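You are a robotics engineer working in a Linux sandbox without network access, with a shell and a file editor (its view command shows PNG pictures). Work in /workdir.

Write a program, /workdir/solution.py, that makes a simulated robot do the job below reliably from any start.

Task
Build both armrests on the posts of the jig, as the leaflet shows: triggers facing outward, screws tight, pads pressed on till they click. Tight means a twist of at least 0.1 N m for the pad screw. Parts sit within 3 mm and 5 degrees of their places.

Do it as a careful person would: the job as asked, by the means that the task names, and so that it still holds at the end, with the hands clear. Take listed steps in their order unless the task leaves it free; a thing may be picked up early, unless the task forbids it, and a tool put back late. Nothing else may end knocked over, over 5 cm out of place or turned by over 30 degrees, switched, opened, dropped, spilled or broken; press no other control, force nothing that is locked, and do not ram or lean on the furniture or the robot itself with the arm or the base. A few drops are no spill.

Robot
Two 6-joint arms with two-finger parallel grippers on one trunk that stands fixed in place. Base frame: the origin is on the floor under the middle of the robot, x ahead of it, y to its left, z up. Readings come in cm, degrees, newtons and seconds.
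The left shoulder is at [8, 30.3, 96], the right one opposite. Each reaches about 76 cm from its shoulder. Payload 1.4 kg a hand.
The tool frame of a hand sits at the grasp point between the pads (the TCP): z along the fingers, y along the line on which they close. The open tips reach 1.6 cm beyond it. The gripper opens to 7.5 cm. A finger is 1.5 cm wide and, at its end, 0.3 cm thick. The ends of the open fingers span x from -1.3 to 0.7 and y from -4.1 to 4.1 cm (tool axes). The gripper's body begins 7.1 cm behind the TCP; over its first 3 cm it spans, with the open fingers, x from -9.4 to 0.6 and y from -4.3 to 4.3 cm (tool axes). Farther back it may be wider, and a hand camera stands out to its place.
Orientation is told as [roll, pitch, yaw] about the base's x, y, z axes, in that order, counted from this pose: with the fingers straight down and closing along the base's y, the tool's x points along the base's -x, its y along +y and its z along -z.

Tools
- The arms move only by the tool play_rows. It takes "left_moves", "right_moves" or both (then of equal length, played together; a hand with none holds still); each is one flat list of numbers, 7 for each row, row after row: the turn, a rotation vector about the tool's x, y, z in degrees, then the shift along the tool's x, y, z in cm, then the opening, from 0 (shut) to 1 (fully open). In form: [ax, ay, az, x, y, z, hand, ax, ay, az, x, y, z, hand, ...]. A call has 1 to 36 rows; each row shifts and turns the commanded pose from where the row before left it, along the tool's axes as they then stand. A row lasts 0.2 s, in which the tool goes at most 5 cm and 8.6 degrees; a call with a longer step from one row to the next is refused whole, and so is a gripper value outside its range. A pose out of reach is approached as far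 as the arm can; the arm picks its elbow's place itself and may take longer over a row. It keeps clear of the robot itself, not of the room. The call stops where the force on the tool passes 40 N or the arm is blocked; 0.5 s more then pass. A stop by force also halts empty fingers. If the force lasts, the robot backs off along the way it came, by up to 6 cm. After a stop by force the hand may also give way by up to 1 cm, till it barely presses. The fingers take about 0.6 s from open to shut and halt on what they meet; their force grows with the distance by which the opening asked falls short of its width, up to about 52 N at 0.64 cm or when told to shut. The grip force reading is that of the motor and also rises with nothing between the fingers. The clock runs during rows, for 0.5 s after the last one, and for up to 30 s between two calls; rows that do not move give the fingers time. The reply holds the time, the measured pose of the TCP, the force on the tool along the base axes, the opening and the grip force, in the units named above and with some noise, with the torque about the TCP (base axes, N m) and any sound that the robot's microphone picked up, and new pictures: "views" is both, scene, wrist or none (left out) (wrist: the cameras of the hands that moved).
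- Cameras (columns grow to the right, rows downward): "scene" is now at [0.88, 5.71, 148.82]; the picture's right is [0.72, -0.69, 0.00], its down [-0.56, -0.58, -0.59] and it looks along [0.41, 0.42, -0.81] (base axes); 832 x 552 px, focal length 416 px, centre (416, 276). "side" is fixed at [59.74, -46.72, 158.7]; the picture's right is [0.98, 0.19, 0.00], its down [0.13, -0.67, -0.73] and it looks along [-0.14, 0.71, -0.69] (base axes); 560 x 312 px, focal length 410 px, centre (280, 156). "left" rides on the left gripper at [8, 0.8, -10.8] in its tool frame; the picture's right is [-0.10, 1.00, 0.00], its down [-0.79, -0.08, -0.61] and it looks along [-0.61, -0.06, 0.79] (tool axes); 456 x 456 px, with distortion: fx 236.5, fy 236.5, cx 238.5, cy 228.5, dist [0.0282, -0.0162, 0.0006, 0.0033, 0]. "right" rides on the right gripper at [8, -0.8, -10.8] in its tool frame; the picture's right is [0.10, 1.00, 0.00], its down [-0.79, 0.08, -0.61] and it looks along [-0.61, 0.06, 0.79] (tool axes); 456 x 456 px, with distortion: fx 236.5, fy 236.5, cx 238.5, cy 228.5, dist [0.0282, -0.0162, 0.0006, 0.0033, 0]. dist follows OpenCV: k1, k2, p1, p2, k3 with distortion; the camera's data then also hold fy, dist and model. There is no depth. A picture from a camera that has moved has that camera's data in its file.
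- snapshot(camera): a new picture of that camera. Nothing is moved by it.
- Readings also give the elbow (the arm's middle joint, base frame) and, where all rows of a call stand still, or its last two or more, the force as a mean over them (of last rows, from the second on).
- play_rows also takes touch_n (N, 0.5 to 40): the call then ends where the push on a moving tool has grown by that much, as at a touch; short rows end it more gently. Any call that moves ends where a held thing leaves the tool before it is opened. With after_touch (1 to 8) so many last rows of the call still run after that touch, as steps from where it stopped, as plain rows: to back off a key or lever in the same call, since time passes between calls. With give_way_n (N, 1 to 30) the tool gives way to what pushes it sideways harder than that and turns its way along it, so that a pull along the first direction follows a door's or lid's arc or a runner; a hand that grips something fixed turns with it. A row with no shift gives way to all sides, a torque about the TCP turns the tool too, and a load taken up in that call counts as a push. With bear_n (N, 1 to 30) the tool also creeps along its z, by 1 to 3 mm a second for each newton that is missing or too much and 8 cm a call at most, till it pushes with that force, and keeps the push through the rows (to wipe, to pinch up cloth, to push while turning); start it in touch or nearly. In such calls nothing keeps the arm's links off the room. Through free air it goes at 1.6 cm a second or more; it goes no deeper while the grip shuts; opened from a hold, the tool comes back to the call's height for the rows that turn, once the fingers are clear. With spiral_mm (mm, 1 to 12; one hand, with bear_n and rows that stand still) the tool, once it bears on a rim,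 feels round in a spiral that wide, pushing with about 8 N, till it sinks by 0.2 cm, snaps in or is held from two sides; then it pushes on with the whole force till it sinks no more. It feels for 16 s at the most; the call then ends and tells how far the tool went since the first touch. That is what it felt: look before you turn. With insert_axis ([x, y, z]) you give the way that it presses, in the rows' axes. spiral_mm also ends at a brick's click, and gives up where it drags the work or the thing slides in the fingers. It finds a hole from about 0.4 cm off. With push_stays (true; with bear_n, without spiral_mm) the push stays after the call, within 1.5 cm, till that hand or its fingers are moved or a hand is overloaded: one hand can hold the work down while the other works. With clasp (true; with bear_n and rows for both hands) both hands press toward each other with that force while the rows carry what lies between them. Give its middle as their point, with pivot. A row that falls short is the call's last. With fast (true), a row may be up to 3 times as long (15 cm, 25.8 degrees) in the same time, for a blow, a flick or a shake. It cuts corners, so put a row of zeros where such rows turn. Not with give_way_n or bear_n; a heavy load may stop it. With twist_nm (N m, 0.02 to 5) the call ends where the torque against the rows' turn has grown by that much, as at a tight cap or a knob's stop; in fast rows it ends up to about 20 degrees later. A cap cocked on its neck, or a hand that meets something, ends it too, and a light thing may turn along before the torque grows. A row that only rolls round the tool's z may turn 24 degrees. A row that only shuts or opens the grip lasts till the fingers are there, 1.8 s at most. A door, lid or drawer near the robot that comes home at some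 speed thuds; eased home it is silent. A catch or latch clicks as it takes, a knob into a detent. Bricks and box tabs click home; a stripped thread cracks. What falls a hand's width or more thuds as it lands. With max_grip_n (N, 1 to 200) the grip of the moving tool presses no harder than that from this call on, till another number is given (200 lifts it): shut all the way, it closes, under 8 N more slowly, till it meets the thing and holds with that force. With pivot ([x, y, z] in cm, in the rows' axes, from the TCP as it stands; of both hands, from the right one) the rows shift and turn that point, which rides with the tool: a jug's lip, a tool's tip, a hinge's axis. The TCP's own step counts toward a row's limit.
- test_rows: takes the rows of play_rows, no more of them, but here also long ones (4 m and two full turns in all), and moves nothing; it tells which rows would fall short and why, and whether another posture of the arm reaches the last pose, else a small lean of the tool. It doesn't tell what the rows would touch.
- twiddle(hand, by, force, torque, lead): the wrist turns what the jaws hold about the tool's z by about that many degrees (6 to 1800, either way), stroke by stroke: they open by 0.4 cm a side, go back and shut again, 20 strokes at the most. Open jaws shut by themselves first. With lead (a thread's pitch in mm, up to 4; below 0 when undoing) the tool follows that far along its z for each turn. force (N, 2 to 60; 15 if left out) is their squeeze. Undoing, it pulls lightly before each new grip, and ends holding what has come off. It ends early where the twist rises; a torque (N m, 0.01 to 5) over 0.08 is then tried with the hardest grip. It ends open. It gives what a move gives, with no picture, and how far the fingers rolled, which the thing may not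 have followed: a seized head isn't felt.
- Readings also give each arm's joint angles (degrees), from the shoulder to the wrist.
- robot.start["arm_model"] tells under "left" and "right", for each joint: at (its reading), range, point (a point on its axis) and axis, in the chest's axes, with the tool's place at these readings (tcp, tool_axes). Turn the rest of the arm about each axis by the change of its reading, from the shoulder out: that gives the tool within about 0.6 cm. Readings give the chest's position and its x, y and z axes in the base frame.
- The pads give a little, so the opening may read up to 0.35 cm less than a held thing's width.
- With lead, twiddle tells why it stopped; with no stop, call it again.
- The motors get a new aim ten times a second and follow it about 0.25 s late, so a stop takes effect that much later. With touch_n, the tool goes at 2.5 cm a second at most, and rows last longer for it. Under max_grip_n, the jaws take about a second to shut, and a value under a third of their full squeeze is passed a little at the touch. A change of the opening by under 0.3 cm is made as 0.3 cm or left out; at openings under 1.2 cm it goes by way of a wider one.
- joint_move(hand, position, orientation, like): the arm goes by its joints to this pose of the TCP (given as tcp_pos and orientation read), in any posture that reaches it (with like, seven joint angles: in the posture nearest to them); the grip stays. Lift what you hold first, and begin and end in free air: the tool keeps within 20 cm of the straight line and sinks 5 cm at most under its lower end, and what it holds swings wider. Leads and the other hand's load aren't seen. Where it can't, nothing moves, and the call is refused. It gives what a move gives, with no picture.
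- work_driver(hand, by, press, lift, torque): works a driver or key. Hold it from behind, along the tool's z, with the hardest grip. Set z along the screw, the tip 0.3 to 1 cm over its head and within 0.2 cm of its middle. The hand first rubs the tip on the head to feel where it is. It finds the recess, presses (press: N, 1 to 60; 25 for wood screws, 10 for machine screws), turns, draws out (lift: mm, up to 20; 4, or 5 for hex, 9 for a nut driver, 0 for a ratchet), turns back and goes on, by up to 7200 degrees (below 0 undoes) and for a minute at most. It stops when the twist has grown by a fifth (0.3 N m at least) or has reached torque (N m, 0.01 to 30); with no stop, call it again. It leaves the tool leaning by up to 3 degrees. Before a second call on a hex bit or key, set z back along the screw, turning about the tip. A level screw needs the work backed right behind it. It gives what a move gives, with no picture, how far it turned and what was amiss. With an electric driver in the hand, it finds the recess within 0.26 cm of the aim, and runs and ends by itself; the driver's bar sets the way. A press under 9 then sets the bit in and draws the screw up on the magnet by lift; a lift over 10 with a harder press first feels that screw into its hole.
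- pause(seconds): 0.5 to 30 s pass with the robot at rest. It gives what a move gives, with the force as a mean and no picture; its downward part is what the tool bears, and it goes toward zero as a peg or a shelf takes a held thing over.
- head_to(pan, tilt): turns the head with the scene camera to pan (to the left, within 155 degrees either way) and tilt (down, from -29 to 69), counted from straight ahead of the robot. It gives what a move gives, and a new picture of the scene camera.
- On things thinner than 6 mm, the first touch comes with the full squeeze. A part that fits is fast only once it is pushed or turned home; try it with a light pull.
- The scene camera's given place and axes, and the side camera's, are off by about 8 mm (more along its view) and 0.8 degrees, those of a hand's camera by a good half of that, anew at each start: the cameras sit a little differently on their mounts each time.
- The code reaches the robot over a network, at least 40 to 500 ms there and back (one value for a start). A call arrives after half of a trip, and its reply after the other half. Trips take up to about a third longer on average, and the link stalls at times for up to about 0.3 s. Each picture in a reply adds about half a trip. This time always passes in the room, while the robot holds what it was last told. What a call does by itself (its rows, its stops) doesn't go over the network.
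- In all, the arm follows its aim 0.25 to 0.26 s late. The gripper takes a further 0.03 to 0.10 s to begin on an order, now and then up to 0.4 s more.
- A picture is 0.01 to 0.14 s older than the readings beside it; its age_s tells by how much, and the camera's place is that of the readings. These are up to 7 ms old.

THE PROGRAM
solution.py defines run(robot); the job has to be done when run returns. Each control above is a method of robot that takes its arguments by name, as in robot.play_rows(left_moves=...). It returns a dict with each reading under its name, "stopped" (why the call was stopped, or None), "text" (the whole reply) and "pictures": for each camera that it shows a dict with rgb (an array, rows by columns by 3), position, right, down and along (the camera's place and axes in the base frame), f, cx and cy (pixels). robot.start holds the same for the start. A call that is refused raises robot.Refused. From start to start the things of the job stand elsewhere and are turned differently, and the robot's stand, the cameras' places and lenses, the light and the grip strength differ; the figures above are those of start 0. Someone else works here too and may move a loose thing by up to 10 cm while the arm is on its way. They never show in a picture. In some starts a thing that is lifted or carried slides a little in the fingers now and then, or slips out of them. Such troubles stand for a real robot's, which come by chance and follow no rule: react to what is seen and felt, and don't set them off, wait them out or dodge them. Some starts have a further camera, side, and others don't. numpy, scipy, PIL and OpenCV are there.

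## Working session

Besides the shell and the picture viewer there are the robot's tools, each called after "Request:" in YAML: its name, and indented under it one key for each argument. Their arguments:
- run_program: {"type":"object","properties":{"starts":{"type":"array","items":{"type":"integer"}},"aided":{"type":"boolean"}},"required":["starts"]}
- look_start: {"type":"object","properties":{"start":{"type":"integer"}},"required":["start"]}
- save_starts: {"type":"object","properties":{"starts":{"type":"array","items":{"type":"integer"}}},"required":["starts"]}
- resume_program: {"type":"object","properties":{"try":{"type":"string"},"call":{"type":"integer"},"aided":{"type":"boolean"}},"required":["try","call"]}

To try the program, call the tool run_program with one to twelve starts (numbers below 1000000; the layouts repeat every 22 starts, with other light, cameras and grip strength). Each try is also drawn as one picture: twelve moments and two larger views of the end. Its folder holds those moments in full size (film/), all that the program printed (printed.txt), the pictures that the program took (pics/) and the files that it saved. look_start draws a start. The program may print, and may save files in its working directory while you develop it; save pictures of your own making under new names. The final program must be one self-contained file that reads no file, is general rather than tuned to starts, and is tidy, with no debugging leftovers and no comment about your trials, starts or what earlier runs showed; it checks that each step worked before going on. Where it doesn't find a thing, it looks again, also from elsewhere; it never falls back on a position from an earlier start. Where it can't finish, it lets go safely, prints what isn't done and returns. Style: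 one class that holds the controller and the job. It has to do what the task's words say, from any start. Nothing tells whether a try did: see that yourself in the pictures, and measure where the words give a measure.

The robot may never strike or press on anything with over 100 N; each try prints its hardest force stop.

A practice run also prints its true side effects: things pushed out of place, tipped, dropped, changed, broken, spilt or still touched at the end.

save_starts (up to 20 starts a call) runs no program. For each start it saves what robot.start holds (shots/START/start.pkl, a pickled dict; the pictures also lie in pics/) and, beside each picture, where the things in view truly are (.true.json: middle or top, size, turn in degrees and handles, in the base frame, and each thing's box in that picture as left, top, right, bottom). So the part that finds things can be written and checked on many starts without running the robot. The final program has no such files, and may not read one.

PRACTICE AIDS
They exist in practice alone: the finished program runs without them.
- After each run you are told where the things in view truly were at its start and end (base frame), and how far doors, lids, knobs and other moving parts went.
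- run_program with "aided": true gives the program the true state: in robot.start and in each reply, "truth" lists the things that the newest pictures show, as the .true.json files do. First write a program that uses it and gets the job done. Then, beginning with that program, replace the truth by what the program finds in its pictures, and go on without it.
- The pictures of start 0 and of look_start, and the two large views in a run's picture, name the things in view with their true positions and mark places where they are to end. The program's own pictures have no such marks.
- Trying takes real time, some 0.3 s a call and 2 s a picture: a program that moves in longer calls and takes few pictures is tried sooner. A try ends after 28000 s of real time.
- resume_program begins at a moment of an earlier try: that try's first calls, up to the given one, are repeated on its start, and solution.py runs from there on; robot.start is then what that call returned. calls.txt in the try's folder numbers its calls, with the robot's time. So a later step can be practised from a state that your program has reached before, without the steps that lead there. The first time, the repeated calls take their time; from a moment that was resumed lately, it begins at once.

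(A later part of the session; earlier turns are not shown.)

```bash
cd /workdir; for d in runs/089_*; do echo $d; sed -n '/CHECKPOINT pads/,$p' $d/notes.txt | grep -v "  settle\|  probe\|stock\|drawn\|  slid\|truth\|measured" | cut -c1-170; done
```

```text
runs/089_start22
57 CHECKPOINT pads t=245 real=156
59 TRUTH pad [([79.4, 14.6, 75.4], 148.0, 0, {})]
59 XPAD [80 14] 148.42 inf
59 DRAG pad [80 14] 148.42 [81 6.99 75] [-9.76 2.16 0.00] [78 15] 112.97
60 driver 3.88 [159 0.81 216 1.00] [-0.12 -0.16 0.02 -0.05 0.02 0.25] [0.10 0.01 0.05 -0.14 -0.05 0.31]
64 gripped [-0.11 -0.03 -0.06 0.50 -0.02 -0.32] 4.18
72 SLOW left [64 36 103] [66 31 103] [68 27 100] [71 19 101] [76 8.50 90]
77 dragged [71 9.18 76] [0.4, -0.2, -3.7]
78 dragged [72 8.88 80] [-1.8, 1.3, -4.0]
78 SLOW left [65 26 98] [64 29 105] [63 36 108] [70 36 95]
88 hover [0.08 -0.30 7.12] [-0.52 -0.73 -0.78]
91 hover [0.10 -0.20 7.12] [-0.24 -0.79 -0.68]
92 probed [0.04 -0.06 6.10] [0.00 0.00]
96 hover [0.13 -0.25 7.04] [-0.36 -0.75 -0.92]
97 probed [-0.04 0.06 6.16] [0.00 0.00]
104 hover [0.11 -0.13 7.12] [-0.21 -0.83 -0.98]
106 probed [0.06 0.02 6.00] [0.00 0.00]
114 hover [0.04 -0.28 6.99] [-0.57 -0.57 -1.32]
119 hover [0.21 -0.07 6.93] [-0.38 -0.66 -1.08]
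121 probed [0.00 0.22 5.88] [0.00 0.00]
130 stowed [0.06 0.03 -0.06]
139 TRUTH pad [([79.3, 14.7, 75.4], 147.0, 0, {})]
139 XPAD [80 14] 147.13 inf
139 DRAG pad [80 14] 147.13 [81 7.02 75] [-9.71 2.38 -0.00] [78 15] 111.67
140 driver 3.88 [185 0.82 211 0.99] [0.09 0.15 0.01 -0.09 -0.01 -0.76] [0.04 -0.01 0.01 -0.18 0.07 0.55]
144 gripped [0.00 0.01 -0.07 0.11 0.24 -0.29] 4.18
152 SLOW left [69 28 103] [70 24 102] [77 8.00 91]
155 dragged [72 9.09 77] [2.6, -0.5, -2.2]
156 dragged [72 9.13 79] [-0.2, -0.3, -3.3]
156 SLOW left [66 22 96] [66 23 97] [68 33 98] [70 36 95]
163 hover [0.13 -0.16 7.01] [-0.38 -0.38 -0.26]
164 probed [0.12 -0.16 5.98] [0.00 0.00]
169 hover [0.06 -0.13 6.90] [-0.01 -0.14 -0.23]
170 probed [0.03 -0.09 5.97] [0.00 0.00]
178 hover [0.07 -0.13 6.74] [-0.21 -0.15 0.05]
179 probed [-0.09 0.09 5.71] [0.00 0.00]
187 stowed [0.11 -0.01 -0.16]
192 TRUTH pad [([78.4, 15.1, 75.4], 141.0, 0, {})]
192 XPAD [79 15] 140.84 inf
192 DRAG pad [79 15] 140.84 [79 7.55 75] [-6.58 2.40 -0.00] [77 16] 114.78
193 driver 3.37 [159 0.81 211 1.00] [-0.07 -0.14 0.01 -0.06 -0.01 -0.01] [0.03 0.01 0.01 -0.14 0.07 0.38]
196 gripped [0.12 0.03 0.03 0.36 0.37 0.04] 4.18
204 SLOW left [63 37 108] [68 26 102] [72 20 95] [75 8.84 101] [76 8.51 91]
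209 dragged [73 9.72 77] [-0.6, -0.8, -2.0]
210 dragged [73 9.67 79] [-2.6, -0.5, -3.3]
210 SLOW left [67 25 99] [67 28 96] [67 34 97] [70 36 95]
217 hover [0.14 -0.19 7.12] [-0.49 -0.49 -0.36]
218 probed [0.02 0.00 5.62] [0.00 0.00]
224 stowed [0.08 -0.04 -0.06]
230 TRUTH pad [([77.9, 15.3, 75.4], 138.0, 0, {})]
230 XPAD [78 15] 137.94 inf
230 DRAG pad [78 15] 137.94 [80 9.82 75] [-6.98 0.47 -0.00] [77 16] 117.39
231 driver 3.45 [165 0.84 217 0.98] [0.12 0.05 0.00 -0.03 -0.01 -0.66] [0.01 -0.00 -0.00 -0.08 0.08 0.18]
234 gripped [0.07 -0.04 0.06 0.45 -0.00 0.06] 4.18
242 SLOW left [69 32 101] [69 23 103] [75 12 93] [77 11 91]
246 dragged [74 10 77] [1.3, -0.3, -1.9]
247 dragged [74 10 79] [-3.4, 0.3, -2.9]
247 SLOW left [67 22 97] [67 29 96] [67 34 98] [70 36 95]
254 hover [0.03 -0.03 6.85] [0.44 -0.03 -0.64]
257 hover [0.19 -0.18 6.94] [-0.29 -0.48 -0.19]
258 probed [-0.02 0.05 5.71] [0.00 0.00]
264 stowed [0.02 0.01 -0.13]
267 GAVEUP
267 END t=799 real=840 cpu=107
runs/089_start44
45 CHECKPOINT pads t=198 real=122
48 TRUTH pad [([79.4, 14.6, 75.4], 148.0, 0, {})]
48 XPAD [81 15] 148.79 inf
48 DRAG pad [81 15] 148.79 [82 7.90 75] [-9.78 2.10 -0.00] [79 16] 113.34
49 driver 3.89 [148 0.92 216 0.87] [0.09 0.02 0.02 -0.05 0.07 0.14] [0.09 -0.00 0.04 -0.12 -0.36 0.30]
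55 gripped [-0.13 -0.09 0.00 -0.27 0.31 0.12] 4.19
63 SLOW left [68 30 101] [67 30 104] [73 22 97] [77 11 95] [77 9.27 90]
68 dragged [73 9.70 77] [1.3, -0.8, -3.0]
69 dragged [74 9.69 79] [-1.3, 0.6, -2.6]
69 SLOW left [68 11 99] [68 17 95] [67 25 93] [68 27 101] [64 37 108] [71 37 95]
78 hover [0.29 -0.22 6.98] [-0.58 -0.09 -1.14]
81 hover [0.19 -0.16 6.91] [-0.31 0.08 -1.16]
82 probed [-0.02 0.05 5.73] [0.00 0.00]
89 stowed [-0.02 0.03 -0.13]
96 TRUTH pad [([78.8, 14.8, 75.4], 144.0, 0, {})]
96 XPAD [81 15] 144.13 inf
96 DRAG pad [81 15] 144.13 [83 10 75] [-6.70 2.02 -0.00] [78 17] 117.17
97 driver 3.88 [148 0.91 206 0.91] [-0.02 -0.06 0.01 -0.05 0.06 -1.12] [0.07 0.00 0.02 -0.11 -0.37 0.28]
101 gripped [0.11 0.05 0.03 0.18 0.21 0.07] 4.19
109 SLOW left [69 28 98] [74 22 92] [76 16 95] [80 11 91]
114 dragged [77 12 77] [-1.0, -0.4, -1.2]
115 dragged [77 12 79] [-2.1, -1.5, -2.4]
115 SLOW left [75 20 96] [70 31 101] [71 37 95]
123 hover [0.11 -0.17 6.97] [-0.75 -0.27 -1.55]
124 probed [-0.10 0.09 5.59] [0.00 0.00]
130 stowed [0.03 0.18 -0.10]
135 TRUTH pad [([78.4, 15.0, 75.4], 142.0, 0, {})]
135 XPAD [80 16] 142.14 inf
135 DRAG pad [80 16] 142.14 [81 8.35 75] [-6.63 2.25 -0.00] [79 17] 116.08
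136 driver 3.44 [160 0.90 209 0.90] [0.03 -0.03 0.01 -0.02 0.04 -0.11] [0.06 0.00 0.02 -0.06 -0.23 0.14]
140 gripped [0.07 -0.00 0.09 0.47 -0.41 -0.30] 4.19
148 SLOW left [70 31 99] [68 26 104] [78 9.21 91]
153 dragged [75 10 77] [1.0, 0.1, -2.2]
154 dragged [75 10 79] [-1.6, 0.7, -2.3]
154 SLOW left [71 18 93] [70 25 92] [68 32 103] [70 34 97] [71 37 95]
162 hover [0.24 0.04 7.01] [-0.09 -0.52 -0.48]
165 hover [0.10 -0.19 6.87] [-0.57 -0.42 -1.18]
166 probed [-0.12 0.05 5.76] [0.00 0.00]
174 stowed [-0.09 0.06 -0.12]
179 TRUTH pad [([78.0, 15.2, 75.4], 139.0, 0, {})]
179 XPAD [80 15] 139.17 inf
179 DRAG pad [80 15] 139.17 [80 8.17 75] [-6.50 2.59 0.00] [78 16] 113.11
182 driver 3.39 [179 0.88 212 0.98] [-0.12 0.12 0.00 -0.03 -0.03 0.04] [0.02 -0.00 0.01 -0.07 0.19 0.19]
185 gripped [-0.18 -0.07 -0.01 0.46 -0.62 -0.41] 4.19
193 SLOW left [70 32 100] [69 28 103] [76 12 93] [76 10 93] [77 9.00 91]
198 dragged [74 10 77] [0.0, 0.3, -1.5]
199 dragged [74 10 79] [-1.7, 0.6, -2.8]
199 SLOW left [69 21 97] [66 33 105] [69 33 101] [71 37 95]
208 hover [0.12 -0.12 6.83] [-0.60 0.15 -0.97]
209 probed [-0.02 0.09 5.63] [0.00 0.00]
216 stowed [0.08 0.14 -0.20]
219 GAVEUP
219 END t=764 real=788 cpu=101
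```

```bash
cd /workdir && python3 - <<'E'
from light import *
for run,ns in(('089_start22',list(range(74,79))+[154,155,208,209]),('089_start44',[67,68,113,114])):
  L=light(run)
  for n in ns:
    c,k,d,a=L[n];a=a['left'];arm=Record(side=1,base=a['base'])
    print(n,len(k.get('left_moves',[]))//7,'q',fmt(a['q']),'aim-read',fmt(a['aim']-a['read']),'tip',apply(forward(arm,a['q'])@a['grip'],[0,0,0]),'aimtip',apply(forward(arm,a['aim']+a['offset'])@a['grip'],[0,0,0]),d.get('left_wrist_force'),d.get('left_moment'))
E
```

```text
74 11 q [17 72 64 -46 89 0.04] aim-read [0.08 -2.13 -1.29 -5.38 0.09 0.35] tip [80.84  7.15 75.77] aimtip [83.12  6.39 82.81] [2.8, -1.0, -5.5] [0.02, 0.0, -0.04]
75 8 q [17 72 64 -46 88 0.41] aim-read [0.08 -2.16 -1.17 -5.12 0.13 -0.03] tip [80.76  6.98 75.66] aimtip [83.    6.34 82.48] [1.2, 0.3, -3.9] [0.07, 0.01, 0.0]
76 8 q [17 72 64 -46 88 0.33] aim-read [0.02 -2.12 -1.20 -5.48 0.06 0.07] tip [80.65  7.04 75.42] aimtip [82.99  6.34 82.46] [-0.1, 0.6, -4.2] [0.02, 0.01, 0.0]
77 32 q [18 54 102 -68 90 0.41] aim-read [0.21 -0.59 -0.75 -6.47 0.23 -0.04] tip [71.42  9.18 76.34] aimtip [73.33  8.33 81.26] [0.4, -0.2, -3.7] [0.01, 0.03, -0.02]
78 14 q [18 50 100 -62 89 0.38] aim-read [0.09 -0.95 -0.82 -5.98 0.22 0.00] tip [72.32  8.88 79.74] aimtip [74.21  8.19 84.92] [-1.8, 1.3, -4.0] [0.0, -0.04, -0.01]
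154 11 q [17 75 52 -33 89 0.32] aim-read [0.04 -2.63 -0.93 -5.74 0.50 -0.02] tip [80.51  6.91 75.37] aimtip [83.15  6.18 82.73] [-0.4, 0.5, -3.9] [-0.01, 0.06, -0.01]
155 33 q [18 54 95 -59 90 0.32] aim-read [-0.06 -1.55 -0.38 -3.90 -0.19 0.12] tip [71.92  9.09 76.97] aimtip [73.51  8.5  81.19] [2.6, -0.5, -2.2] [0.0, -0.03, -0.05]
208 8 q [17 69 62 -35 89 -0.08] aim-read [0.07 -1.83 -1.65 -5.29 0.16 0.03] tip [78.68  7.52 75.42] aimtip [81.41  6.72 82.06] [0.7, -0.8, -2.5] [0.01, 0.03, 0.01]
209 25 q [17 54 91 -52 89 -0.08] aim-read [-0.06 -0.84 -0.91 -4.79 -0.15 -0.02] tip [72.91  9.72 76.96] aimtip [74.96  9.24 81.24] [-0.6, -0.8, -2.0] [-0.01, 0.01, 0.02]
67 8 q [18 72 63 -46 91 -0.26] aim-read [-0.01 -1.80 -1.37 -5.49 0.07 0.06] tip [82.19  7.92 75.39] aimtip [84.51  7.19 82.15] [-3.4, 0.9, -2.9] [-0.03, -0.04, 0.0]
68 32 q [19 55 101 -68 92 -0.16] aim-read [-0.13 -1.23 -0.24 -5.27 -0.25 -0.04] tip [73.27  9.7  76.64] aimtip [74.87  9.17 81.25] [1.3, -0.8, -3.0] [0.0, 0.02, 0.01]
113 8 q [16 75 52 -32 91 -0.26] aim-read [-0.10 -1.71 -1.44 -5.20 -0.00 0.13] tip [82.58 10.4  75.57] aimtip [85.08  9.78 81.88] [0.9, -0.2, -2.6] [0.02, -0.03, 0.0]
114 25 q [16 58 85 -52 90 0.04] aim-read [-0.23 -0.68 -1.12 -5.04 -0.19 -0.16] tip [76.57 11.95 77.03] aimtip [78.71 11.75 81.46] [-1.0, -0.4, -1.2] [-0.05, 0.01, -0.01]
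```

```bash
cd /workdir && python3 - <<'E'
from ed import *
between('f_job.py',"        if thing.kind in FOOTPRINTS:\n            self.line(arm, shift(*way) @ tool","        thing.pose, thing.distance = outcome, np.inf\n        self.look_at(thing)\n\n    def drag","        self.sweep(arm, tool, FINGER_ENDS, way)\n")
between('f_job.py',"        for move in (way, way - unit(way)","        thing.pose, thing.distance = outcome, np.inf\n        self.stow_driver","        self.sweep(arm, tool, self.tip(arm), way)\n")
sub('c_motion.py','''    def relax(self, arm):''','''    def sweep(self, arm, tool, point, way):
        """From a tool pose, take a point of the tool along a way over the table, lower whenever it rides up, and lift it off."""
        sink = 1.1
        for share in np.linspace(0, 1, int(2 + norm(way) / 1.2)):
            self.line(arm, shift(*share * way - [0, 0, sink]) @ tool, step=0.4, learn=0)
            sink = np.clip(sink + 0.8 * apply(self.tool(arm) - tool, point)[2], sink, 2.5)
            self.note('swept', apply(self.tool(arm), point), apply(self.tool(arm) - tool, point)[2], sink)
        self.line(arm, shift(*way - 0.5 * unit(way) + [0, 0, 3.5]) @ tool, learn=0)

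    def relax(self, arm):''')
E
cat ed.py; sed -n '/def rake/,/def set_aside/p' src/f_job.py
```

```text
def sub(p,a,b):
    p='/workdir/src/'+p;s=open(p).read();assert a in s,(p,a);open(p,'w').write(s.replace(a,b))
def between(p,a,b,new):
    p='/workdir/src/'+p;s=open(p).read();i=s.index(a);j=s.index(b,i) if b else len(s);open(p,'w').write(s[:i]+new+s[j:])
    def rake(self, thing):
        """Push a part into the open with shut fingers."""
        arm, tool, way, outcome = self.choose_stroke(thing, self.poke, 75, 1)
        self.note('RAKE', thing.kind, arm.name, apply(tool, FINGER_ENDS), way, inverse(arm, tool), outcome[:2, 3], yaw_of(outcome))
        self.park(self.other(arm))
        self.jaws(arm, 0, 20)
        self.travel(arm, shift(z=3) @ tool)
        self.line(arm, shift(z=0.6) @ tool)
        self.settle(arm, tool, FINGER_ENDS, -0.1, 0.1, 0.12, 5)
        self.sweep(arm, tool, FINGER_ENDS, way)
        thing.pose, thing.distance = outcome, np.inf
        self.look_at(thing)

    def drag(self, thing):
        """Draw a long part that lies beyond the fingers' reach nearer, with the driver's bit for a hook."""
        _, start, way, outcome = self.choose_stroke(thing, self.hook, 84, 1.8)
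        self.note('DRAG', thing.kind, thing.pose[:2, 3], yaw_of(thing.pose), start[:3, 3], way, outcome[:2, 3], yaw_of(outcome))
        arm = self.draw_driver([[start], [shift(*way) @ start]])
        tool = start @ inv(arm.grip)
        self.travel(arm, shift(z=3.5) @ tool)
        self.line(arm, shift(z=0.6) @ tool)
        self.settle(arm, tool, self.tip(arm), -0.2, 0.4, 0.3, 4, 3)
        self.sweep(arm, tool, self.tip(arm), way)
        thing.pose, thing.distance = outcome, np.inf
        self.stow_driver(arm)
        self.look_at(thing)

    def set_aside(self, arm):
```

```bash
cd /workdir && echo '{"real":6000,"troubles":8,"exp":0}' > dev.json && python3 -c "import full" && cp -r src src_v12 && df -h /workdir | tail -1
```

```text
/dev/vda        252G   18G   64G  22% /
```

Request:
run_program:
  starts: [103,104,105,106,107,108,109,110,111,112,113,114]
  aided: true

```text
start 103: the program ran to its end; ended at 2645 s after 947 calls; force stops 0; side effects: none; picture: runs/090_start103/film.png
truly, at the start (base frame, cm): arm column middle [53.0, 12.6, 78.2], turned -160.0 degrees; height trigger middle [28.6, 18.0, 74.8], turned -32.0 degrees; trigger spring middle [37.9, 25.6, 74.9], turned 23.0 degrees; pad plate middle [51.2, 24.0, 74.5], turned -90.0 degrees; arm column middle [44.3, -20.6, 78.2], turned 93.0 degrees; height trigger middle [31.6, -25.9, 74.8], turned 36.0 degrees; trigger spring middle [32.3, -20.9, 74.9], turned 37.0 degrees; pad plate middle [53.4, -29.0, 74.5], turned -87.0 degrees; pad screw middle [48.5, 3.3, 74.4], turned 9.0 degrees; arm pad middle [53.7, 39.2, 75.4], turned -43.0 degrees; pad screw middle [46.9, 23.7, 74.7], turned 77.0 degrees; pad screw middle [37.8, -15.6, 74.4], turned 172.0 degrees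; arm pad middle [40.6, -40.0, 75.4], turned -109.0 degrees; short gas lift middle [36.6, 71.5, 84.1], turned -90.0 degrees; edge strip middle [54.1, -49.0, 74.4], turned -90.0 degrees; back slat middle [55.6, -54.0, 75.4], turned 0.0 degrees
truly, at the end (base frame, cm): arm column middle [55.6, -10.0, 81.7], turned -90.0 degrees; height trigger middle [55.6, -11.4, 85.1], turned -91.0 degrees; pad plate middle [55.6, 3.9, 86.4], turned -92.0 degrees; arm column middle [55.6, 3.9, 81.7], turned 90.0 degrees; height trigger middle [55.6, 5.3, 85.1], turned 90.0 degrees; trigger spring middle [55.6, 4.0, 85.8], turned 55.0 degrees; pad plate middle [55.5, -10.0, 86.4], turned -89.0 degrees; arm pad middle [55.6, 3.9, 87.3], turned -91.0 degrees; arm pad middle [55.5, -10.0, 87.3], turned -89.0 degrees
truly, parts that move: way bar (green end pushed in: it drives in; red: o slides from -5 (shut) to 5 (open) mm: 5 at the start, 5 to 5 on the way, 5 at the end; electric cross screwdriver shaft turns from 0 (shut) to 360 (open) degrees: 0 at the start, -9662.9 to 0.2 on the way, -9662.7 at the end

start 104: the program ran to its end; ended at 1148 s after 273 calls; force stops 0; side effects: none; picture: runs/090_start104/film.png
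truly, at the start (base frame, cm): arm column middle [54.6, 29.1, 78.2], turned -65.0 degrees; height trigger middle [37.9, -3.2, 74.8], turned -99.0 degrees; trigger spring middle [33.1, 7.7, 74.9], turned 142.0 degrees; pad plate middle [38.0, 29.5, 74.5], turned 90.0 degrees; arm column middle [66.0, -0.7, 78.2], turned -72.0 degrees; height trigger middle [28.5, -21.0, 74.8], turned -66.0 degrees; trigger spring middle [46.3, -16.2, 74.9], turned 79.0 degrees; pad plate middle [55.8, -21.5, 74.5], turned -85.0 degrees; pad screw middle [32.4, -10.8, 74.4], turned 143.0 degrees; pad screw middle [58.2, -9.5, 74.4], turned 109.0 degrees; arm pad middle [59.0, 38.5, 75.4], turned -83.0 degrees; pad screw middle [43.0, -9.4, 74.4], turned 149.0 degrees; pad screw middle [42.7, 18.9, 74.4], turned 155.0 degrees; arm pad middle [60.8, -30.0, 75.4], turned 87.0 degrees; edge strip middle [54.1, -39.0, 74.4], turned -90.0 degrees; back slat middle [55.6, -44.0, 75.4], turned 0.0 degrees
truly, at the end (base frame, cm): arm column middle [55.6, -0.1, 81.7], turned -90.0 degrees; height trigger middle [27.7, -1.2, 74.8], turned -1.0 degrees; pad plate middle [38.0, 29.5, 74.5], turned 90.0 degrees; arm column middle [55.6, 14.0, 81.7], turned 90.0 degrees; height trigger middle [27.9, -21.0, 74.8], turned -1.0 degrees; pad plate middle [55.8, -21.5, 74.5], turned -85.0 degrees; pad screw middle [32.4, -10.8, 74.4], turned 143.0 degrees; pad screw middle [58.2, -9.5, 74.4], turned 109.0 degrees; arm pad middle [59.0, 38.5, 75.4], turned -83.0 degrees; arm pad middle [60.8, -30.0, 75.4], turned 87.0 degrees; edge strip middle [54.1, -39.0, 74.4], turned -90.0 degrees; back slat middle [55.6, -44.0, 75.4], turned 0.0 degrees; back slat middle [55.6, -49.0, 75.4], turned 0.0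 degrees; cross screwdriver middle [70.0, -17.3, 84.1], turned -90.0 degrees; way bar (green end pushed in: it drives in; red: o middle [69.5, -8.8, 84.8], slid to 0.5 (shut -0.5, open 0.5); back slat middle [55.6, -54.0, 75.4], turned 0.0 degrees
truly, parts that move: way bar (green end pushed in: it drives in; red: o slides from -5 (shut) to 5 (open) mm: 5 at the start, 5 to 5 on the way, 5 at the end; electric cross screwdriver shaft turns from 0 (shut) to 360 (open) degrees: 0 at the start, 0 to 0 on the way, 0 at the end
Setback while trying to mount a column: the column is no longer where it was
Setback while trying to mount a trigger: the trigger is no longer where it was
Setback while trying to mount a trigger: the trigger is no longer where it was
Setback while trying to mount a trigger: the trigger is no longer where it was
Setback while trying to mount a trigger: the trigger is no longer where it was
Setback while trying to mount a trigger: the trigger is no longer where it was
Setback while trying to mount a trigger: the trigger is no longer where it was
Setback while trying to mount a trigger: the trigger is no longer where it was
Setback while trying to mount a trigger: the trigger is no longer where it was

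start 105: the program ran to its end; ended at 2572 s after 946 calls; force stops 0; side effects: none; picture: runs/090_start105/film.png
truly, at the start (base frame, cm): arm column middle [58.3, 18.5, 78.2], turned 112.0 degrees; height trigger middle [36.2, 6.9, 74.8], turned -20.0 degrees; trigger spring middle [63.7, 0.0, 74.9], turned -47.0 degrees; pad plate middle [36.8, 24.5, 74.5], turned -93.0 degrees; arm column middle [59.5, -18.9, 78.2], turned -171.0 degrees; height trigger middle [34.2, -30.4, 74.8], turned -33.0 degrees; trigger spring middle [44.5, -35.6, 74.9], turned 90.0 degrees; pad plate middle [56.1, -33.2, 74.5], turned -64.0 degrees; pad screw middle [41.4, 23.1, 75.1], turned 52.0 degrees; pad screw middle [38.6, -1.1, 74.4], turned -107.0 degrees; arm pad middle [47.4, 39.5, 75.4], turned -152.0 degrees; pad screw middle [43.0, -28.9, 74.4], turned -89.0 degrees; pad screw middle [47.5, 11.9, 74.4], turned 122.0 degrees; arm pad middle [37.9, -17.3, 75.4], turned 114.0 degrees; electric cross screwdriver middle [70.0, -18.8, 89.9], turned -90.0 degrees; cross screwdriver middle [70.0, -27.3, 84.1], turned -90.0 degrees
truly, at the end (base frame, cm): arm column middle [55.6, 3.9, 81.7], turned 90.0 degrees; height trigger middle [55.6, -11.3, 85.1], turned -91.0 degrees; pad plate middle [55.6, 4.0, 86.4], turned -91.0 degrees; arm column middle [55.6, -10.0, 81.7], turned -90.0 degrees; height trigger middle [55.6, 5.3, 85.1], turned 91.0 degrees; pad plate middle [55.5, -10.0, 86.4], turned -90.0 degrees; arm pad middle [55.6, 4.0, 87.3], turned -91.0 degrees; arm pad middle [55.5, -10.0, 87.3], turned 90.0 degrees
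truly, parts that move: electric cross screwdriver shaft turns from 0 (shut) to 360 (open) degrees: 0 at the start, -9610.8 to 0 on the way, -9610.6 at the end; way bar (green end pushed in: it drives in; red: o slides from -5 (shut) to 5 (open) mm: 5 at the start, 5 to 5 on the way, 5 at the end

start 106: the program ran to its end; ended at 2590 s after 960 calls; force stops 0; side effects: none; picture: runs/090_start106/film.png
truly, at the start (base frame, cm): arm column middle [42.8, 54.7, 78.2], turned -59.0 degrees; height trigger middle [27.1, 40.0, 74.8], turned 83.0 degrees; trigger spring middle [24.6, 48.5, 74.9], turned -162.0 degrees; pad plate middle [35.4, 57.8, 74.5], turned -49.0 degrees; arm column middle [61.9, 29.3, 78.2], turned -139.0 degrees; height trigger middle [51.9, 12.4, 74.8], turned 131.0 degrees; trigger spring middle [51.4, 21.3, 74.9], turned -9.0 degrees; pad plate middle [67.9, 17.9, 74.5], turned -40.0 degrees; pad screw middle [55.4, 46.5, 74.4], turned 69.0 degrees; arm pad middle [19.0, 68.9, 75.4], turned 148.0 degrees; pad screw middle [20.8, 33.7, 74.4], turned 34.0 degrees; pad screw middle [52.1, 6.1, 74.4], turned 134.0 degrees; arm pad middle [64.1, -0.5, 75.4], turned -57.0 degrees; electric cross screwdriver middle [69.8, 36.2, 89.9], turned -45.0 degrees; electric cross screwdriver shaft middle [69.9, 36.3, 79.5], turned to 0.0 degrees (shut 0.0, open 360.0); leaflet middle [49.6, 74.4, 87.3], turned -41.0 degrees
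truly, at the end (base frame, cm): arm column middle [53.5, 32.2, 81.7], turned -45.0 degrees; height trigger middle [54.5, 31.2, 85.1], turned -45.0 degrees; pad plate middle [43.6, 42.2, 86.4], turned -46.0 degrees; arm column middle [43.6, 42.1, 81.7], turned 135.0 degrees; height trigger middle [42.6, 43.1, 85.1], turned 136.0 degrees; pad plate middle [53.6, 32.3, 86.4], turned -45.0 degrees; arm pad middle [43.6, 42.2, 87.3], turned 134.0 degrees; arm pad middle [53.6, 32.3, 87.3], turned 135.0 degrees; short gas lift middle [-17.6, 76.4, 84.1], turned -45.0 degrees; electric cross screwdriver middle [-9.4, 94.9, 89.9], turned -45.0 degrees; plate screw middle [-24.5, 83.7, 75.8], turned -45.0 degrees
truly, parts that move: electric cross screwdriver shaft turns from 0 (shut) to 360 (open) degrees: 0 at the start, -9659.9 to 0 on the way, -9659.9 at the end; way bar (green end pushed in: it drives in; red: o slides from -5 (shut) to 5 (open) mm: 5 at the start, 5 to 5 on the way, 5 at the end

start 107: the program ran to its end; ended at 2847 s after 1130 calls; force stops 0; side effects: none; picture: runs/090_start107/film.png
truly, at the start (base frame, cm): arm column middle [49.5, 39.4, 78.2], turned -4.0 degrees; height trigger middle [34.6, 22.5, 74.8], turned 14.0 degrees; trigger spring middle [48.1, -6.7, 74.9], turned 94.0 degrees; pad plate middle [61.2, 22.3, 74.5], turned -94.0 degrees; arm column middle [66.5, 2.7, 78.2], turned -164.0 degrees; height trigger middle [33.0, -0.1, 74.8], turned 43.0 degrees; trigger spring middle [53.7, -45.3, 74.9], turned 122.0 degrees; pad plate middle [48.3, -27.9, 74.5], turned -95.0 degrees; pad screw middle [42.8, 7.9, 74.4], turned 46.0 degrees; pad screw middle [57.1, -20.2, 74.4], turned -56.0 degrees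; arm pad middle [64.6, 39.9, 75.4], turned 11.0 degrees; pad screw middle [36.8, -14.0, 74.4], turned -141.0 degrees; pad screw middle [38.6, 18.4, 74.4], turned 140.0 degrees; arm pad middle [49.7, -36.8, 75.4], turned 90.0 degrees; short gas lift middle [36.6, 71.5, 84.1], turned -90.0 degrees; cross screwdriver middle [55.5, 70.2, 84.1], turned -90.0 degrees
truly, at the end (base frame, cm): arm column middle [55.6, 3.9, 81.7], turned 90.0 degrees; height trigger middle [55.6, 5.3, 85.1], turned 90.0 degrees; pad plate middle [55.6, 4.0, 86.4], turned -89.0 degrees; arm column middle [55.6, -10.0, 81.7], turned -90.0 degrees; height trigger middle [55.6, -11.4, 85.1], turned -90.0 degrees; pad plate middle [55.6, -10.0, 86.4], turned -90.0 degrees; arm pad middle [55.6, 4.0, 87.3], turned 91.0 degrees; arm pad middle [55.6, -10.0, 87.3], turned 90.0 degrees
truly, parts that move: way bar (green end pushed in: it drives in; red: o slides from -5 (shut) to 5 (open) mm: 5 at the start, 5 to 5 on the way, 5 at the end; electric cross screwdriver shaft turns from 0 (shut) to 360 (open) degrees: 0 at the start, -9667.2 to 3.1 on the way, -9667.2 at the end
Setback while trying to mount a plate: the plate is no longer where it was

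start 108: the program ran to its end; ended at 3486 s after 1266 calls; force stops 0; side effects: none; picture: runs/090_start108/film.png
truly, at the start (base frame, cm): arm column middle [58.1, 15.9, 78.2], turned 70.0 degrees; height trigger middle [46.6, 5.9, 74.8], turned -129.0 degrees; trigger spring middle [35.9, -17.0, 74.9], turned 69.0 degrees; pad plate middle [38.2, 17.0, 74.5], turned -21.0 degrees; arm column middle [34.9, -24.5, 78.2], turned 6.0 degrees; height trigger middle [37.2, 3.9, 74.8], turned 120.0 degrees; trigger spring middle [27.1, -22.5, 74.9], turned 118.0 degrees; pad plate middle [53.8, -27.9, 74.5], turned -62.0 degrees; pad screw middle [42.1, -24.4, 74.4], turned 158.0 degrees; pad screw middle [24.1, -29.8, 74.4], turned 137.0 degrees; arm pad middle [47.1, 39.8, 75.4], turned -120.0 degrees; pad screw middle [42.4, -20.6, 74.4], turned 77.0 degrees; pad screw middle [23.1, -22.0, 74.4], turned 115.0 degrees; arm pad middle [44.6, -44.1, 75.4], turned -113.0 degrees; electric cross screwdriver middle [70.0, -23.8, 89.9], turned -90.0 degrees; way bar (green end pushed in: it drives in; red: o middle [69.5, -23.8, 84.8], slid to 0.5 (shut -0.5, open 0.5)
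truly, at the end (base frame, cm): arm column middle [55.6, -1.0, 81.7], turned 90.0 degrees; height trigger middle [55.6, -16.3, 85.1], turned -90.0 degrees; pad plate middle [55.5, -15.0, 86.4], turned -89.0 degrees; arm column middle [55.6, -15.0, 81.7], turned -90.0 degrees; height trigger middle [55.7, 0.3, 85.1], turned 90.0 degrees; pad plate middle [55.7, -0.9, 86.4], turned -88.0 degrees; arm pad middle [55.8, -0.8, 87.5], turned 92.0 degrees; arm pad middle [55.5, -15.0, 87.3], turned -89.0 degrees; leaflet middle [79.8, 4.9, 87.3], turned -99.0 degrees; electric cross screwdriver middle [69.8, -23.8, 89.9], turned -89.0 degrees; cross screwdriver middle [70.0, -32.3, 84.1], turned -90.0 degrees
truly, parts that move: way bar (green end pushed in: it drives in; red: o slides from -5 (shut) to 5 (open) mm: 5 at the start, 5 to 5 on the way, 5 at the end; electric cross screwdriver shaft turns from 0 (shut) to 360 (open) degrees: 0 at the start, -9529 to 0.3 on the way, -9528.6 at the end
Setback while trying to press a pad home: the pad did not click
Setback while trying to press a pad home: the pad did not click
Setback while trying to press a pad home: the pad did not click
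Setback while trying to press a pad home: the pad did not click
Setback while trying to press a pad home: the pad did not click
Setback while trying to press a pad home: the pad did not click
Setback while trying to press a pad home: the pad did not click
Setback while trying to press a pad home: the pad did not click
Setback while trying to press a pad home: the pad did not click

start 109: the program ran to its end; ended at 2889 s after 929 calls; force stops 0; side effects: none; picture: runs/090_start109/film.png
truly, at the start (base frame, cm): arm column middle [32.5, 24.0, 78.2], turned 176.0 degrees; height trigger middle [40.8, 31.3, 74.8], turned -73.0 degrees; pad plate middle [49.3, 42.0, 74.5], turned -87.0 degrees; arm column middle [58.8, -3.2, 78.2], turned -113.0 degrees; height trigger middle [35.0, 9.9, 74.8], turned -79.0 degrees; trigger spring middle [50.5, -2.1, 74.9], turned -106.0 degrees; pad plate middle [36.6, -17.3, 74.5], turned -168.0 degrees; pad screw middle [28.9, 35.7, 74.4], turned 45.0 degrees; pad screw middle [65.4, 16.9, 74.4], turned 120.0 degrees; arm pad middle [39.7, 60.0, 75.4], turned -169.0 degrees; pad screw middle [63.7, 20.2, 74.4], turned -100.0 degrees; pad screw middle [47.2, -8.5, 74.4], turned 124.0 degrees; arm pad middle [60.7, -21.3, 75.4], turned -78.0 degrees; back slat middle [55.6, -39.0, 75.4], turned 0.0 degrees; back slat middle [55.6, -44.0, 75.4], turned 0.0 degrees; back slat middle [55.6, -34.0, 75.4], turned 0.0 degrees
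truly, at the end (base frame, cm): arm column middle [55.6, 9.9, 81.7], turned -90.0 degrees; height trigger middle [55.6, 8.6, 85.1], turned -89.0 degrees; pad plate middle [55.8, 23.9, 86.4], turned -90.0 degrees; arm column middle [55.6, 23.9, 81.7], turned 90.0 degrees; height trigger middle [55.7, 25.3, 85.1], turned 90.0 degrees; pad plate middle [55.5, 10.0, 86.4], turned -90.0 degrees; arm pad middle [55.8, 23.9, 87.3], turned 90.0 degrees; arm pad middle [55.5, 10.0, 87.3], turned 90.0 degrees
truly, parts that move: way bar (green end pushed in: it drives in; red: o slides from -5 (shut) to 5 (open) mm: 5 at the start, 5 to 5 on the way, 5 at the end; electric cross screwdriver shaft turns from 0 (shut) to 360 (open) degrees: 0 at the start, -9611.9 to 0 on the way, -9611 at the end
Setback while trying to mount a screw: the screw is no longer where it was

start 110: the program ran to its end; ended at 2748 s after 988 calls; force stops 0; side effects: none; picture: runs/090_start110/film.png
truly, at the start (base frame, cm): arm column middle [53.2, 47.9, 78.2], turned 48.0 degrees; height trigger middle [26.8, 25.3, 74.8], turned 42.0 degrees; trigger spring middle [38.7, 48.8, 74.9], turned 171.0 degrees; pad plate middle [36.1, 60.2, 74.5], turned -79.0 degrees; arm column middle [47.5, 9.8, 78.2], turned -137.0 degrees; height trigger middle [32.9, 18.8, 74.8], turned -41.0 degrees; trigger spring middle [41.4, 15.6, 74.9], turned 41.0 degrees; pad plate middle [64.1, 21.6, 74.5], turned 52.0 degrees; pad screw middle [26.5, 30.7, 74.4], turned -60.0 degrees; pad screw middle [55.6, 20.0, 74.4], turned -3.0 degrees; arm pad middle [14.4, 65.3, 75.4], turned 147.0 degrees; pad screw middle [47.1, 15.9, 74.4], turned -155.0 degrees; pad screw middle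 [60.9, 37.3, 74.4], turned -163.0 degrees; arm pad middle [79.4, 14.6, 75.4], turned 148.0 degrees
truly, at the end (base frame, cm): arm column middle [43.6, 42.1, 81.7], turned 135.0 degrees; height trigger middle [42.6, 43.1, 85.1], turned 134.0 degrees; pad plate middle [43.6, 42.2, 86.4], turned -43.0 degrees; arm column middle [53.5, 32.2, 81.7], turned -45.0 degrees; height trigger middle [54.4, 31.3, 85.1], turned -45.0 degrees; trigger spring middle [43.5, 42.1, 85.8], turned 83.0 degrees; pad plate middle [53.3, 32.2, 86.4], turned 135.0 degrees; arm pad middle [43.6, 42.2, 87.3], turned 136.0 degrees; arm pad middle [53.3, 32.2, 87.3], turned 135.0 degrees; short gas lift middle [-17.6, 76.4, 84.1], turned -45.0 degrees; cross screwdriver middle [-3.4, 88.9, 84.1], turned -45.0 degrees; electric cross screwdriver middle [-9.4, 94.9, 89.9], turned -45.0 degrees; plate screw middle [-26.9, 81.3, 75.8], turned -45.0 degrees
truly, parts that move: way bar (green end pushed in: it drives in; red: o slides from -5 (shut) to 5 (open) mm: 5 at the start, 5 to 5 on the way, 5 at the end; electric cross screwdriver shaft turns from 0 (shut) to 360 (open) degrees: 0 at the start, -9710 to 0 on the way, -9709.5 at the end

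start 111: the program ran to its end; ended at 2364 s after 815 calls; force stops 0; side effects: none; picture: runs/090_start111/film.png
truly, at the start (base frame, cm): arm column middle [64.3, 12.9, 78.2], turned -157.0 degrees; height trigger middle [50.9, 15.8, 74.8], turned 174.0 degrees; trigger spring middle [35.8, -6.5, 74.9], turned 57.0 degrees; pad plate middle [44.5, 26.0, 74.5], turned -63.0 degrees; arm column middle [32.7, -29.2, 78.2], turned 54.0 degrees; height trigger middle [35.0, 5.6, 74.8], turned 13.0 degrees; trigger spring middle [47.3, -16.7, 74.9], turned -21.0 degrees; pad plate middle [53.0, -24.6, 74.5], turned 108.0 degrees; pad screw middle [37.7, -15.6, 74.4], turned -73.0 degrees; arm pad middle [58.5, 40.9, 75.4], turned 92.0 degrees; pad screw middle [43.5, 13.0, 74.4], turned 89.0 degrees; pad screw middle [49.9, 11.4, 74.4], turned 55.0 degrees; arm pad middle [45.2, -41.6, 75.4], turned 79.0 degrees; short gas lift middle [36.6, 71.5, 84.1], turned -90.0 degrees; edge strip middle [54.1, -49.0, 74.4], turned -90.0 degrees; back slat middle [55.6, -54.0, 75.4], turned 0.0 degrees
truly, at the end (base frame, cm): arm column middle [55.6, -10.0, 81.7], turned -90.0 degrees; height trigger middle [55.6, 5.3, 85.1], turned 89.0 degrees; pad plate middle [55.6, 4.1, 86.4], turned -90.0 degrees; arm column middle [55.6, 4.0, 81.7], turned 90.0 degrees; height trigger middle [55.6, -11.3, 85.1], turned -91.0 degrees; pad plate middle [55.6, -9.9, 86.4], turned 90.0 degrees; arm pad middle [55.6, 4.1, 87.3], turned 90.0 degrees; arm pad middle [55.6, -9.9, 87.3], turned 90.0 degrees
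truly, parts that move: way bar (green end pushed in: it drives in; red: o slides from -5 (shut) to 5 (open) mm: 5 at the start, 5 to 5 on the way, 5 at the end; electric cross screwdriver shaft turns from 0 (shut) to 360 (open) degrees: 0 at the start, -9590.4 to 0 on the way, -9590.2 at the end

start 112: the program ran to its end; ended at 2333 s after 867 calls; force stops 1, the hardest at 40 N; side effects: none; picture: runs/090_start112/film.png
truly, at the start (base frame, cm): arm column middle [44.4, 17.4, 78.2], turned 140.0 degrees; height trigger middle [37.6, -0.9, 74.8], turned -13.0 degrees; trigger spring middle [65.1, 9.4, 74.9], turned -171.0 degrees; pad plate middle [58.0, 16.3, 74.5], turned -92.0 degrees; arm column middle [57.2, -18.1, 78.2], turned -64.0 degrees; height trigger middle [45.3, -21.4, 74.8], turned -50.0 degrees; trigger spring middle [31.7, -7.5, 74.9], turned -93.0 degrees; pad plate middle [38.2, -22.4, 74.5], turned 1.0 degrees; pad screw middle [47.4, -2.3, 74.4], turned 169.0 degrees; pad screw middle [40.1, 7.8, 74.4], turned 124.0 degrees; arm pad middle [49.1, 39.5, 75.4], turned -34.0 degrees; pad screw middle [36.7, -12.5, 74.4], turned 52.0 degrees; pad screw middle [57.4, -25.1, 74.4], turned -178.0 degrees; arm pad middle [49.4, -39.5, 75.4], turned -98.0 degrees; electric cross screwdriver middle [70.0, -18.8, 89.9], turned -90.0 degrees; way bar (green end pushed in: it drives in; red: o middle [69.5, -18.8, 84.8], slid to 0.5 (shut -0.5, open 0.5)
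truly, at the end (base frame, cm): arm column middle [55.6, 3.9, 81.7], turned 90.0 degrees; height trigger middle [55.6, -11.3, 85.1], turned -89.0 degrees; pad plate middle [55.6, 4.0, 86.4], turned -89.0 degrees; arm column middle [55.6, -10.0, 81.7], turned -90.0 degrees; height trigger middle [55.6, 5.3, 85.1], turned 90.0 degrees; pad plate middle [55.5, -10.0, 86.4], turned -92.0 degrees; arm pad middle [55.6, 4.0, 87.3], turned -89.0 degrees; arm pad middle [55.5, -10.0, 87.3], turned -92.0 degrees
truly, parts that move: way bar (green end pushed in: it drives in; red: o slides from -5 (shut) to 5 (open) mm: 5 at the start, 5 to 5 on the way, 5 at the end; electric cross screwdriver shaft turns from 0 (shut) to 360 (open) degrees: 0 at the start, -9586.8 to 0.1 on the way, -9586.7 at the end
Setback while trying to tighten the screws: the right arm was stopped: stopped in row 14 (right hand): the force on the tool passed its limit at 40 N (the readings are from after the stop); the commanded pose is now the measured one

start 113: the program ran to its end; ended at 2105 s after 753 calls; force stops 0; side effects: none; picture: runs/090_start113/film.png
truly, at the start (base frame, cm): arm column middle [31.4, 30.0, 78.2], turned 99.0 degrees; height trigger middle [39.4, 49.8, 74.8], turned -102.0 degrees; trigger spring middle [41.3, 59.1, 74.9], turned 144.0 degrees; pad plate middle [60.1, 50.8, 74.5], turned -80.0 degrees; arm column middle [33.5, 17.2, 78.2], turned 141.0 degrees; height trigger middle [65.3, 23.6, 74.8], turned 51.0 degrees; trigger spring middle [29.6, 9.9, 74.9], turned -179.0 degrees; pad plate middle [43.0, 0.1, 74.5], turned -105.0 degrees; pad screw middle [34.9, 37.9, 74.4], turned -18.0 degrees; pad screw middle [45.7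, 17.0, 74.4], turned 114.0 degrees; arm pad middle [55.6, 61.6, 75.4], turned -110.0 degrees; pad screw middle [37.9, 44.1, 74.4], turned 150.0 degrees; pad screw middle [58.6, 10.6, 74.4], turned 130.0 degrees; arm pad middle [43.6, -9.9, 75.4], turned -101.0 degrees; edge strip middle [54.1, -19.0, 74.4], turned -90.0 degrees; back slat middle [55.6, -24.0, 75.4], turned 0.0 degrees
truly, at the end (base frame, cm): arm column middle [55.6, 20.0, 81.7], turned -90.0 degrees; height trigger middle [55.6, 18.7, 85.1], turned -90.0 degrees; trigger spring middle [55.6, 20.1, 85.8], turned 50.0 degrees; pad plate middle [55.6, 20.0, 86.4], turned -90.0 degrees; arm column middle [55.6, 34.0, 81.7], turned 90.0 degrees; height trigger middle [55.6, 35.4, 85.1], turned 90.0 degrees; pad plate middle [55.6, 34.0, 86.4], turned -90.0 degrees; arm pad middle [55.6, 20.0, 87.3], turned -90.0 degrees; arm pad middle [55.6, 34.0, 87.3], turned -90.0 degrees
truly, parts that move: way bar (green end pushed in: it drives in; red: o slides from -5 (shut) to 5 (open) mm: 5 at the start, 5 to 5 on the way, 5 at the end; electric cross screwdriver shaft turns from 0 (shut) to 360 (open) degrees: 0 at the start, -9589.1 to 0 on the way, -9589.1 at the end
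Setback while trying to mount a spring: the spring is no longer where it was
Setback while trying to mount a screw: the screw is not in the fingers

start 114: the program ran to its end; ended at 2175 s after 781 calls; force stops 0; side effects: none; picture: runs/090_start114/film.png
truly, at the start (base frame, cm): arm column middle [58.1, 27.5, 78.2], turned 154.0 degrees; height trigger middle [36.6, 5.4, 74.8], turned 42.0 degrees; trigger spring middle [48.6, 27.9, 74.9], turned 7.0 degrees; pad plate middle [35.7, 20.1, 74.5], turned -159.0 degrees; arm column middle [62.6, -35.1, 78.2], turned 179.0 degrees; height trigger middle [46.5, 14.4, 74.8], turned 38.0 degrees; trigger spring middle [37.1, -11.1, 74.9], turned 28.0 degrees; pad plate middle [57.0, -25.0, 74.5], turned -92.0 degrees; pad screw middle [47.9, -20.2, 74.4], turned -49.0 degrees; arm pad middle [42.5, 46.0, 75.4], turned 128.0 degrees; pad screw middle [43.5, 20.3, 74.4], turned 167.0 degrees; pad screw middle [46.7, -9.3, 74.4], turned 114.0 degrees; arm pad middle [47.2, -35.7, 75.4], turned -102.0 degrees; edge strip middle [59.1, -44.0, 74.4], turned -90.0 degrees; back slat middle [60.6, -49.0, 75.4], turned 0.0 degrees; back slat middle [60.6, -54.0, 75.4], turned 0.0 degrees
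truly, at the end (base frame, cm): arm column middle [60.6, 8.9, 81.7], turned 90.0 degrees; height trigger middle [60.5, -6.4, 85.1], turned -91.0 degrees; trigger spring middle [60.6, 9.0, 85.8], turned -33.0 degrees; pad plate middle [60.6, 8.9, 86.4], turned -90.0 degrees; arm column middle [60.6, -5.0, 81.7], turned -90.0 degrees; height trigger middle [60.7, 10.3, 85.1], turned 90.0 degrees; pad plate middle [60.4, -5.0, 86.4], turned -89.0 degrees; arm pad middle [60.6, 8.9, 87.3], turned 90.0 degrees; arm pad middle [60.4, -5.0, 87.3], turned -89.0 degrees
truly, parts that move: way bar (green end pushed in: it drives in; red: o slides from -5 (shut) to 5 (open) mm: 5 at the start, 5 to 5 on the way, 5 at the end; electric cross screwdriver shaft turns from 0 (shut) to 360 (open) degrees: 0 at the start, -9575.6 to 0.2 on the way, -9575.6 at the end
```

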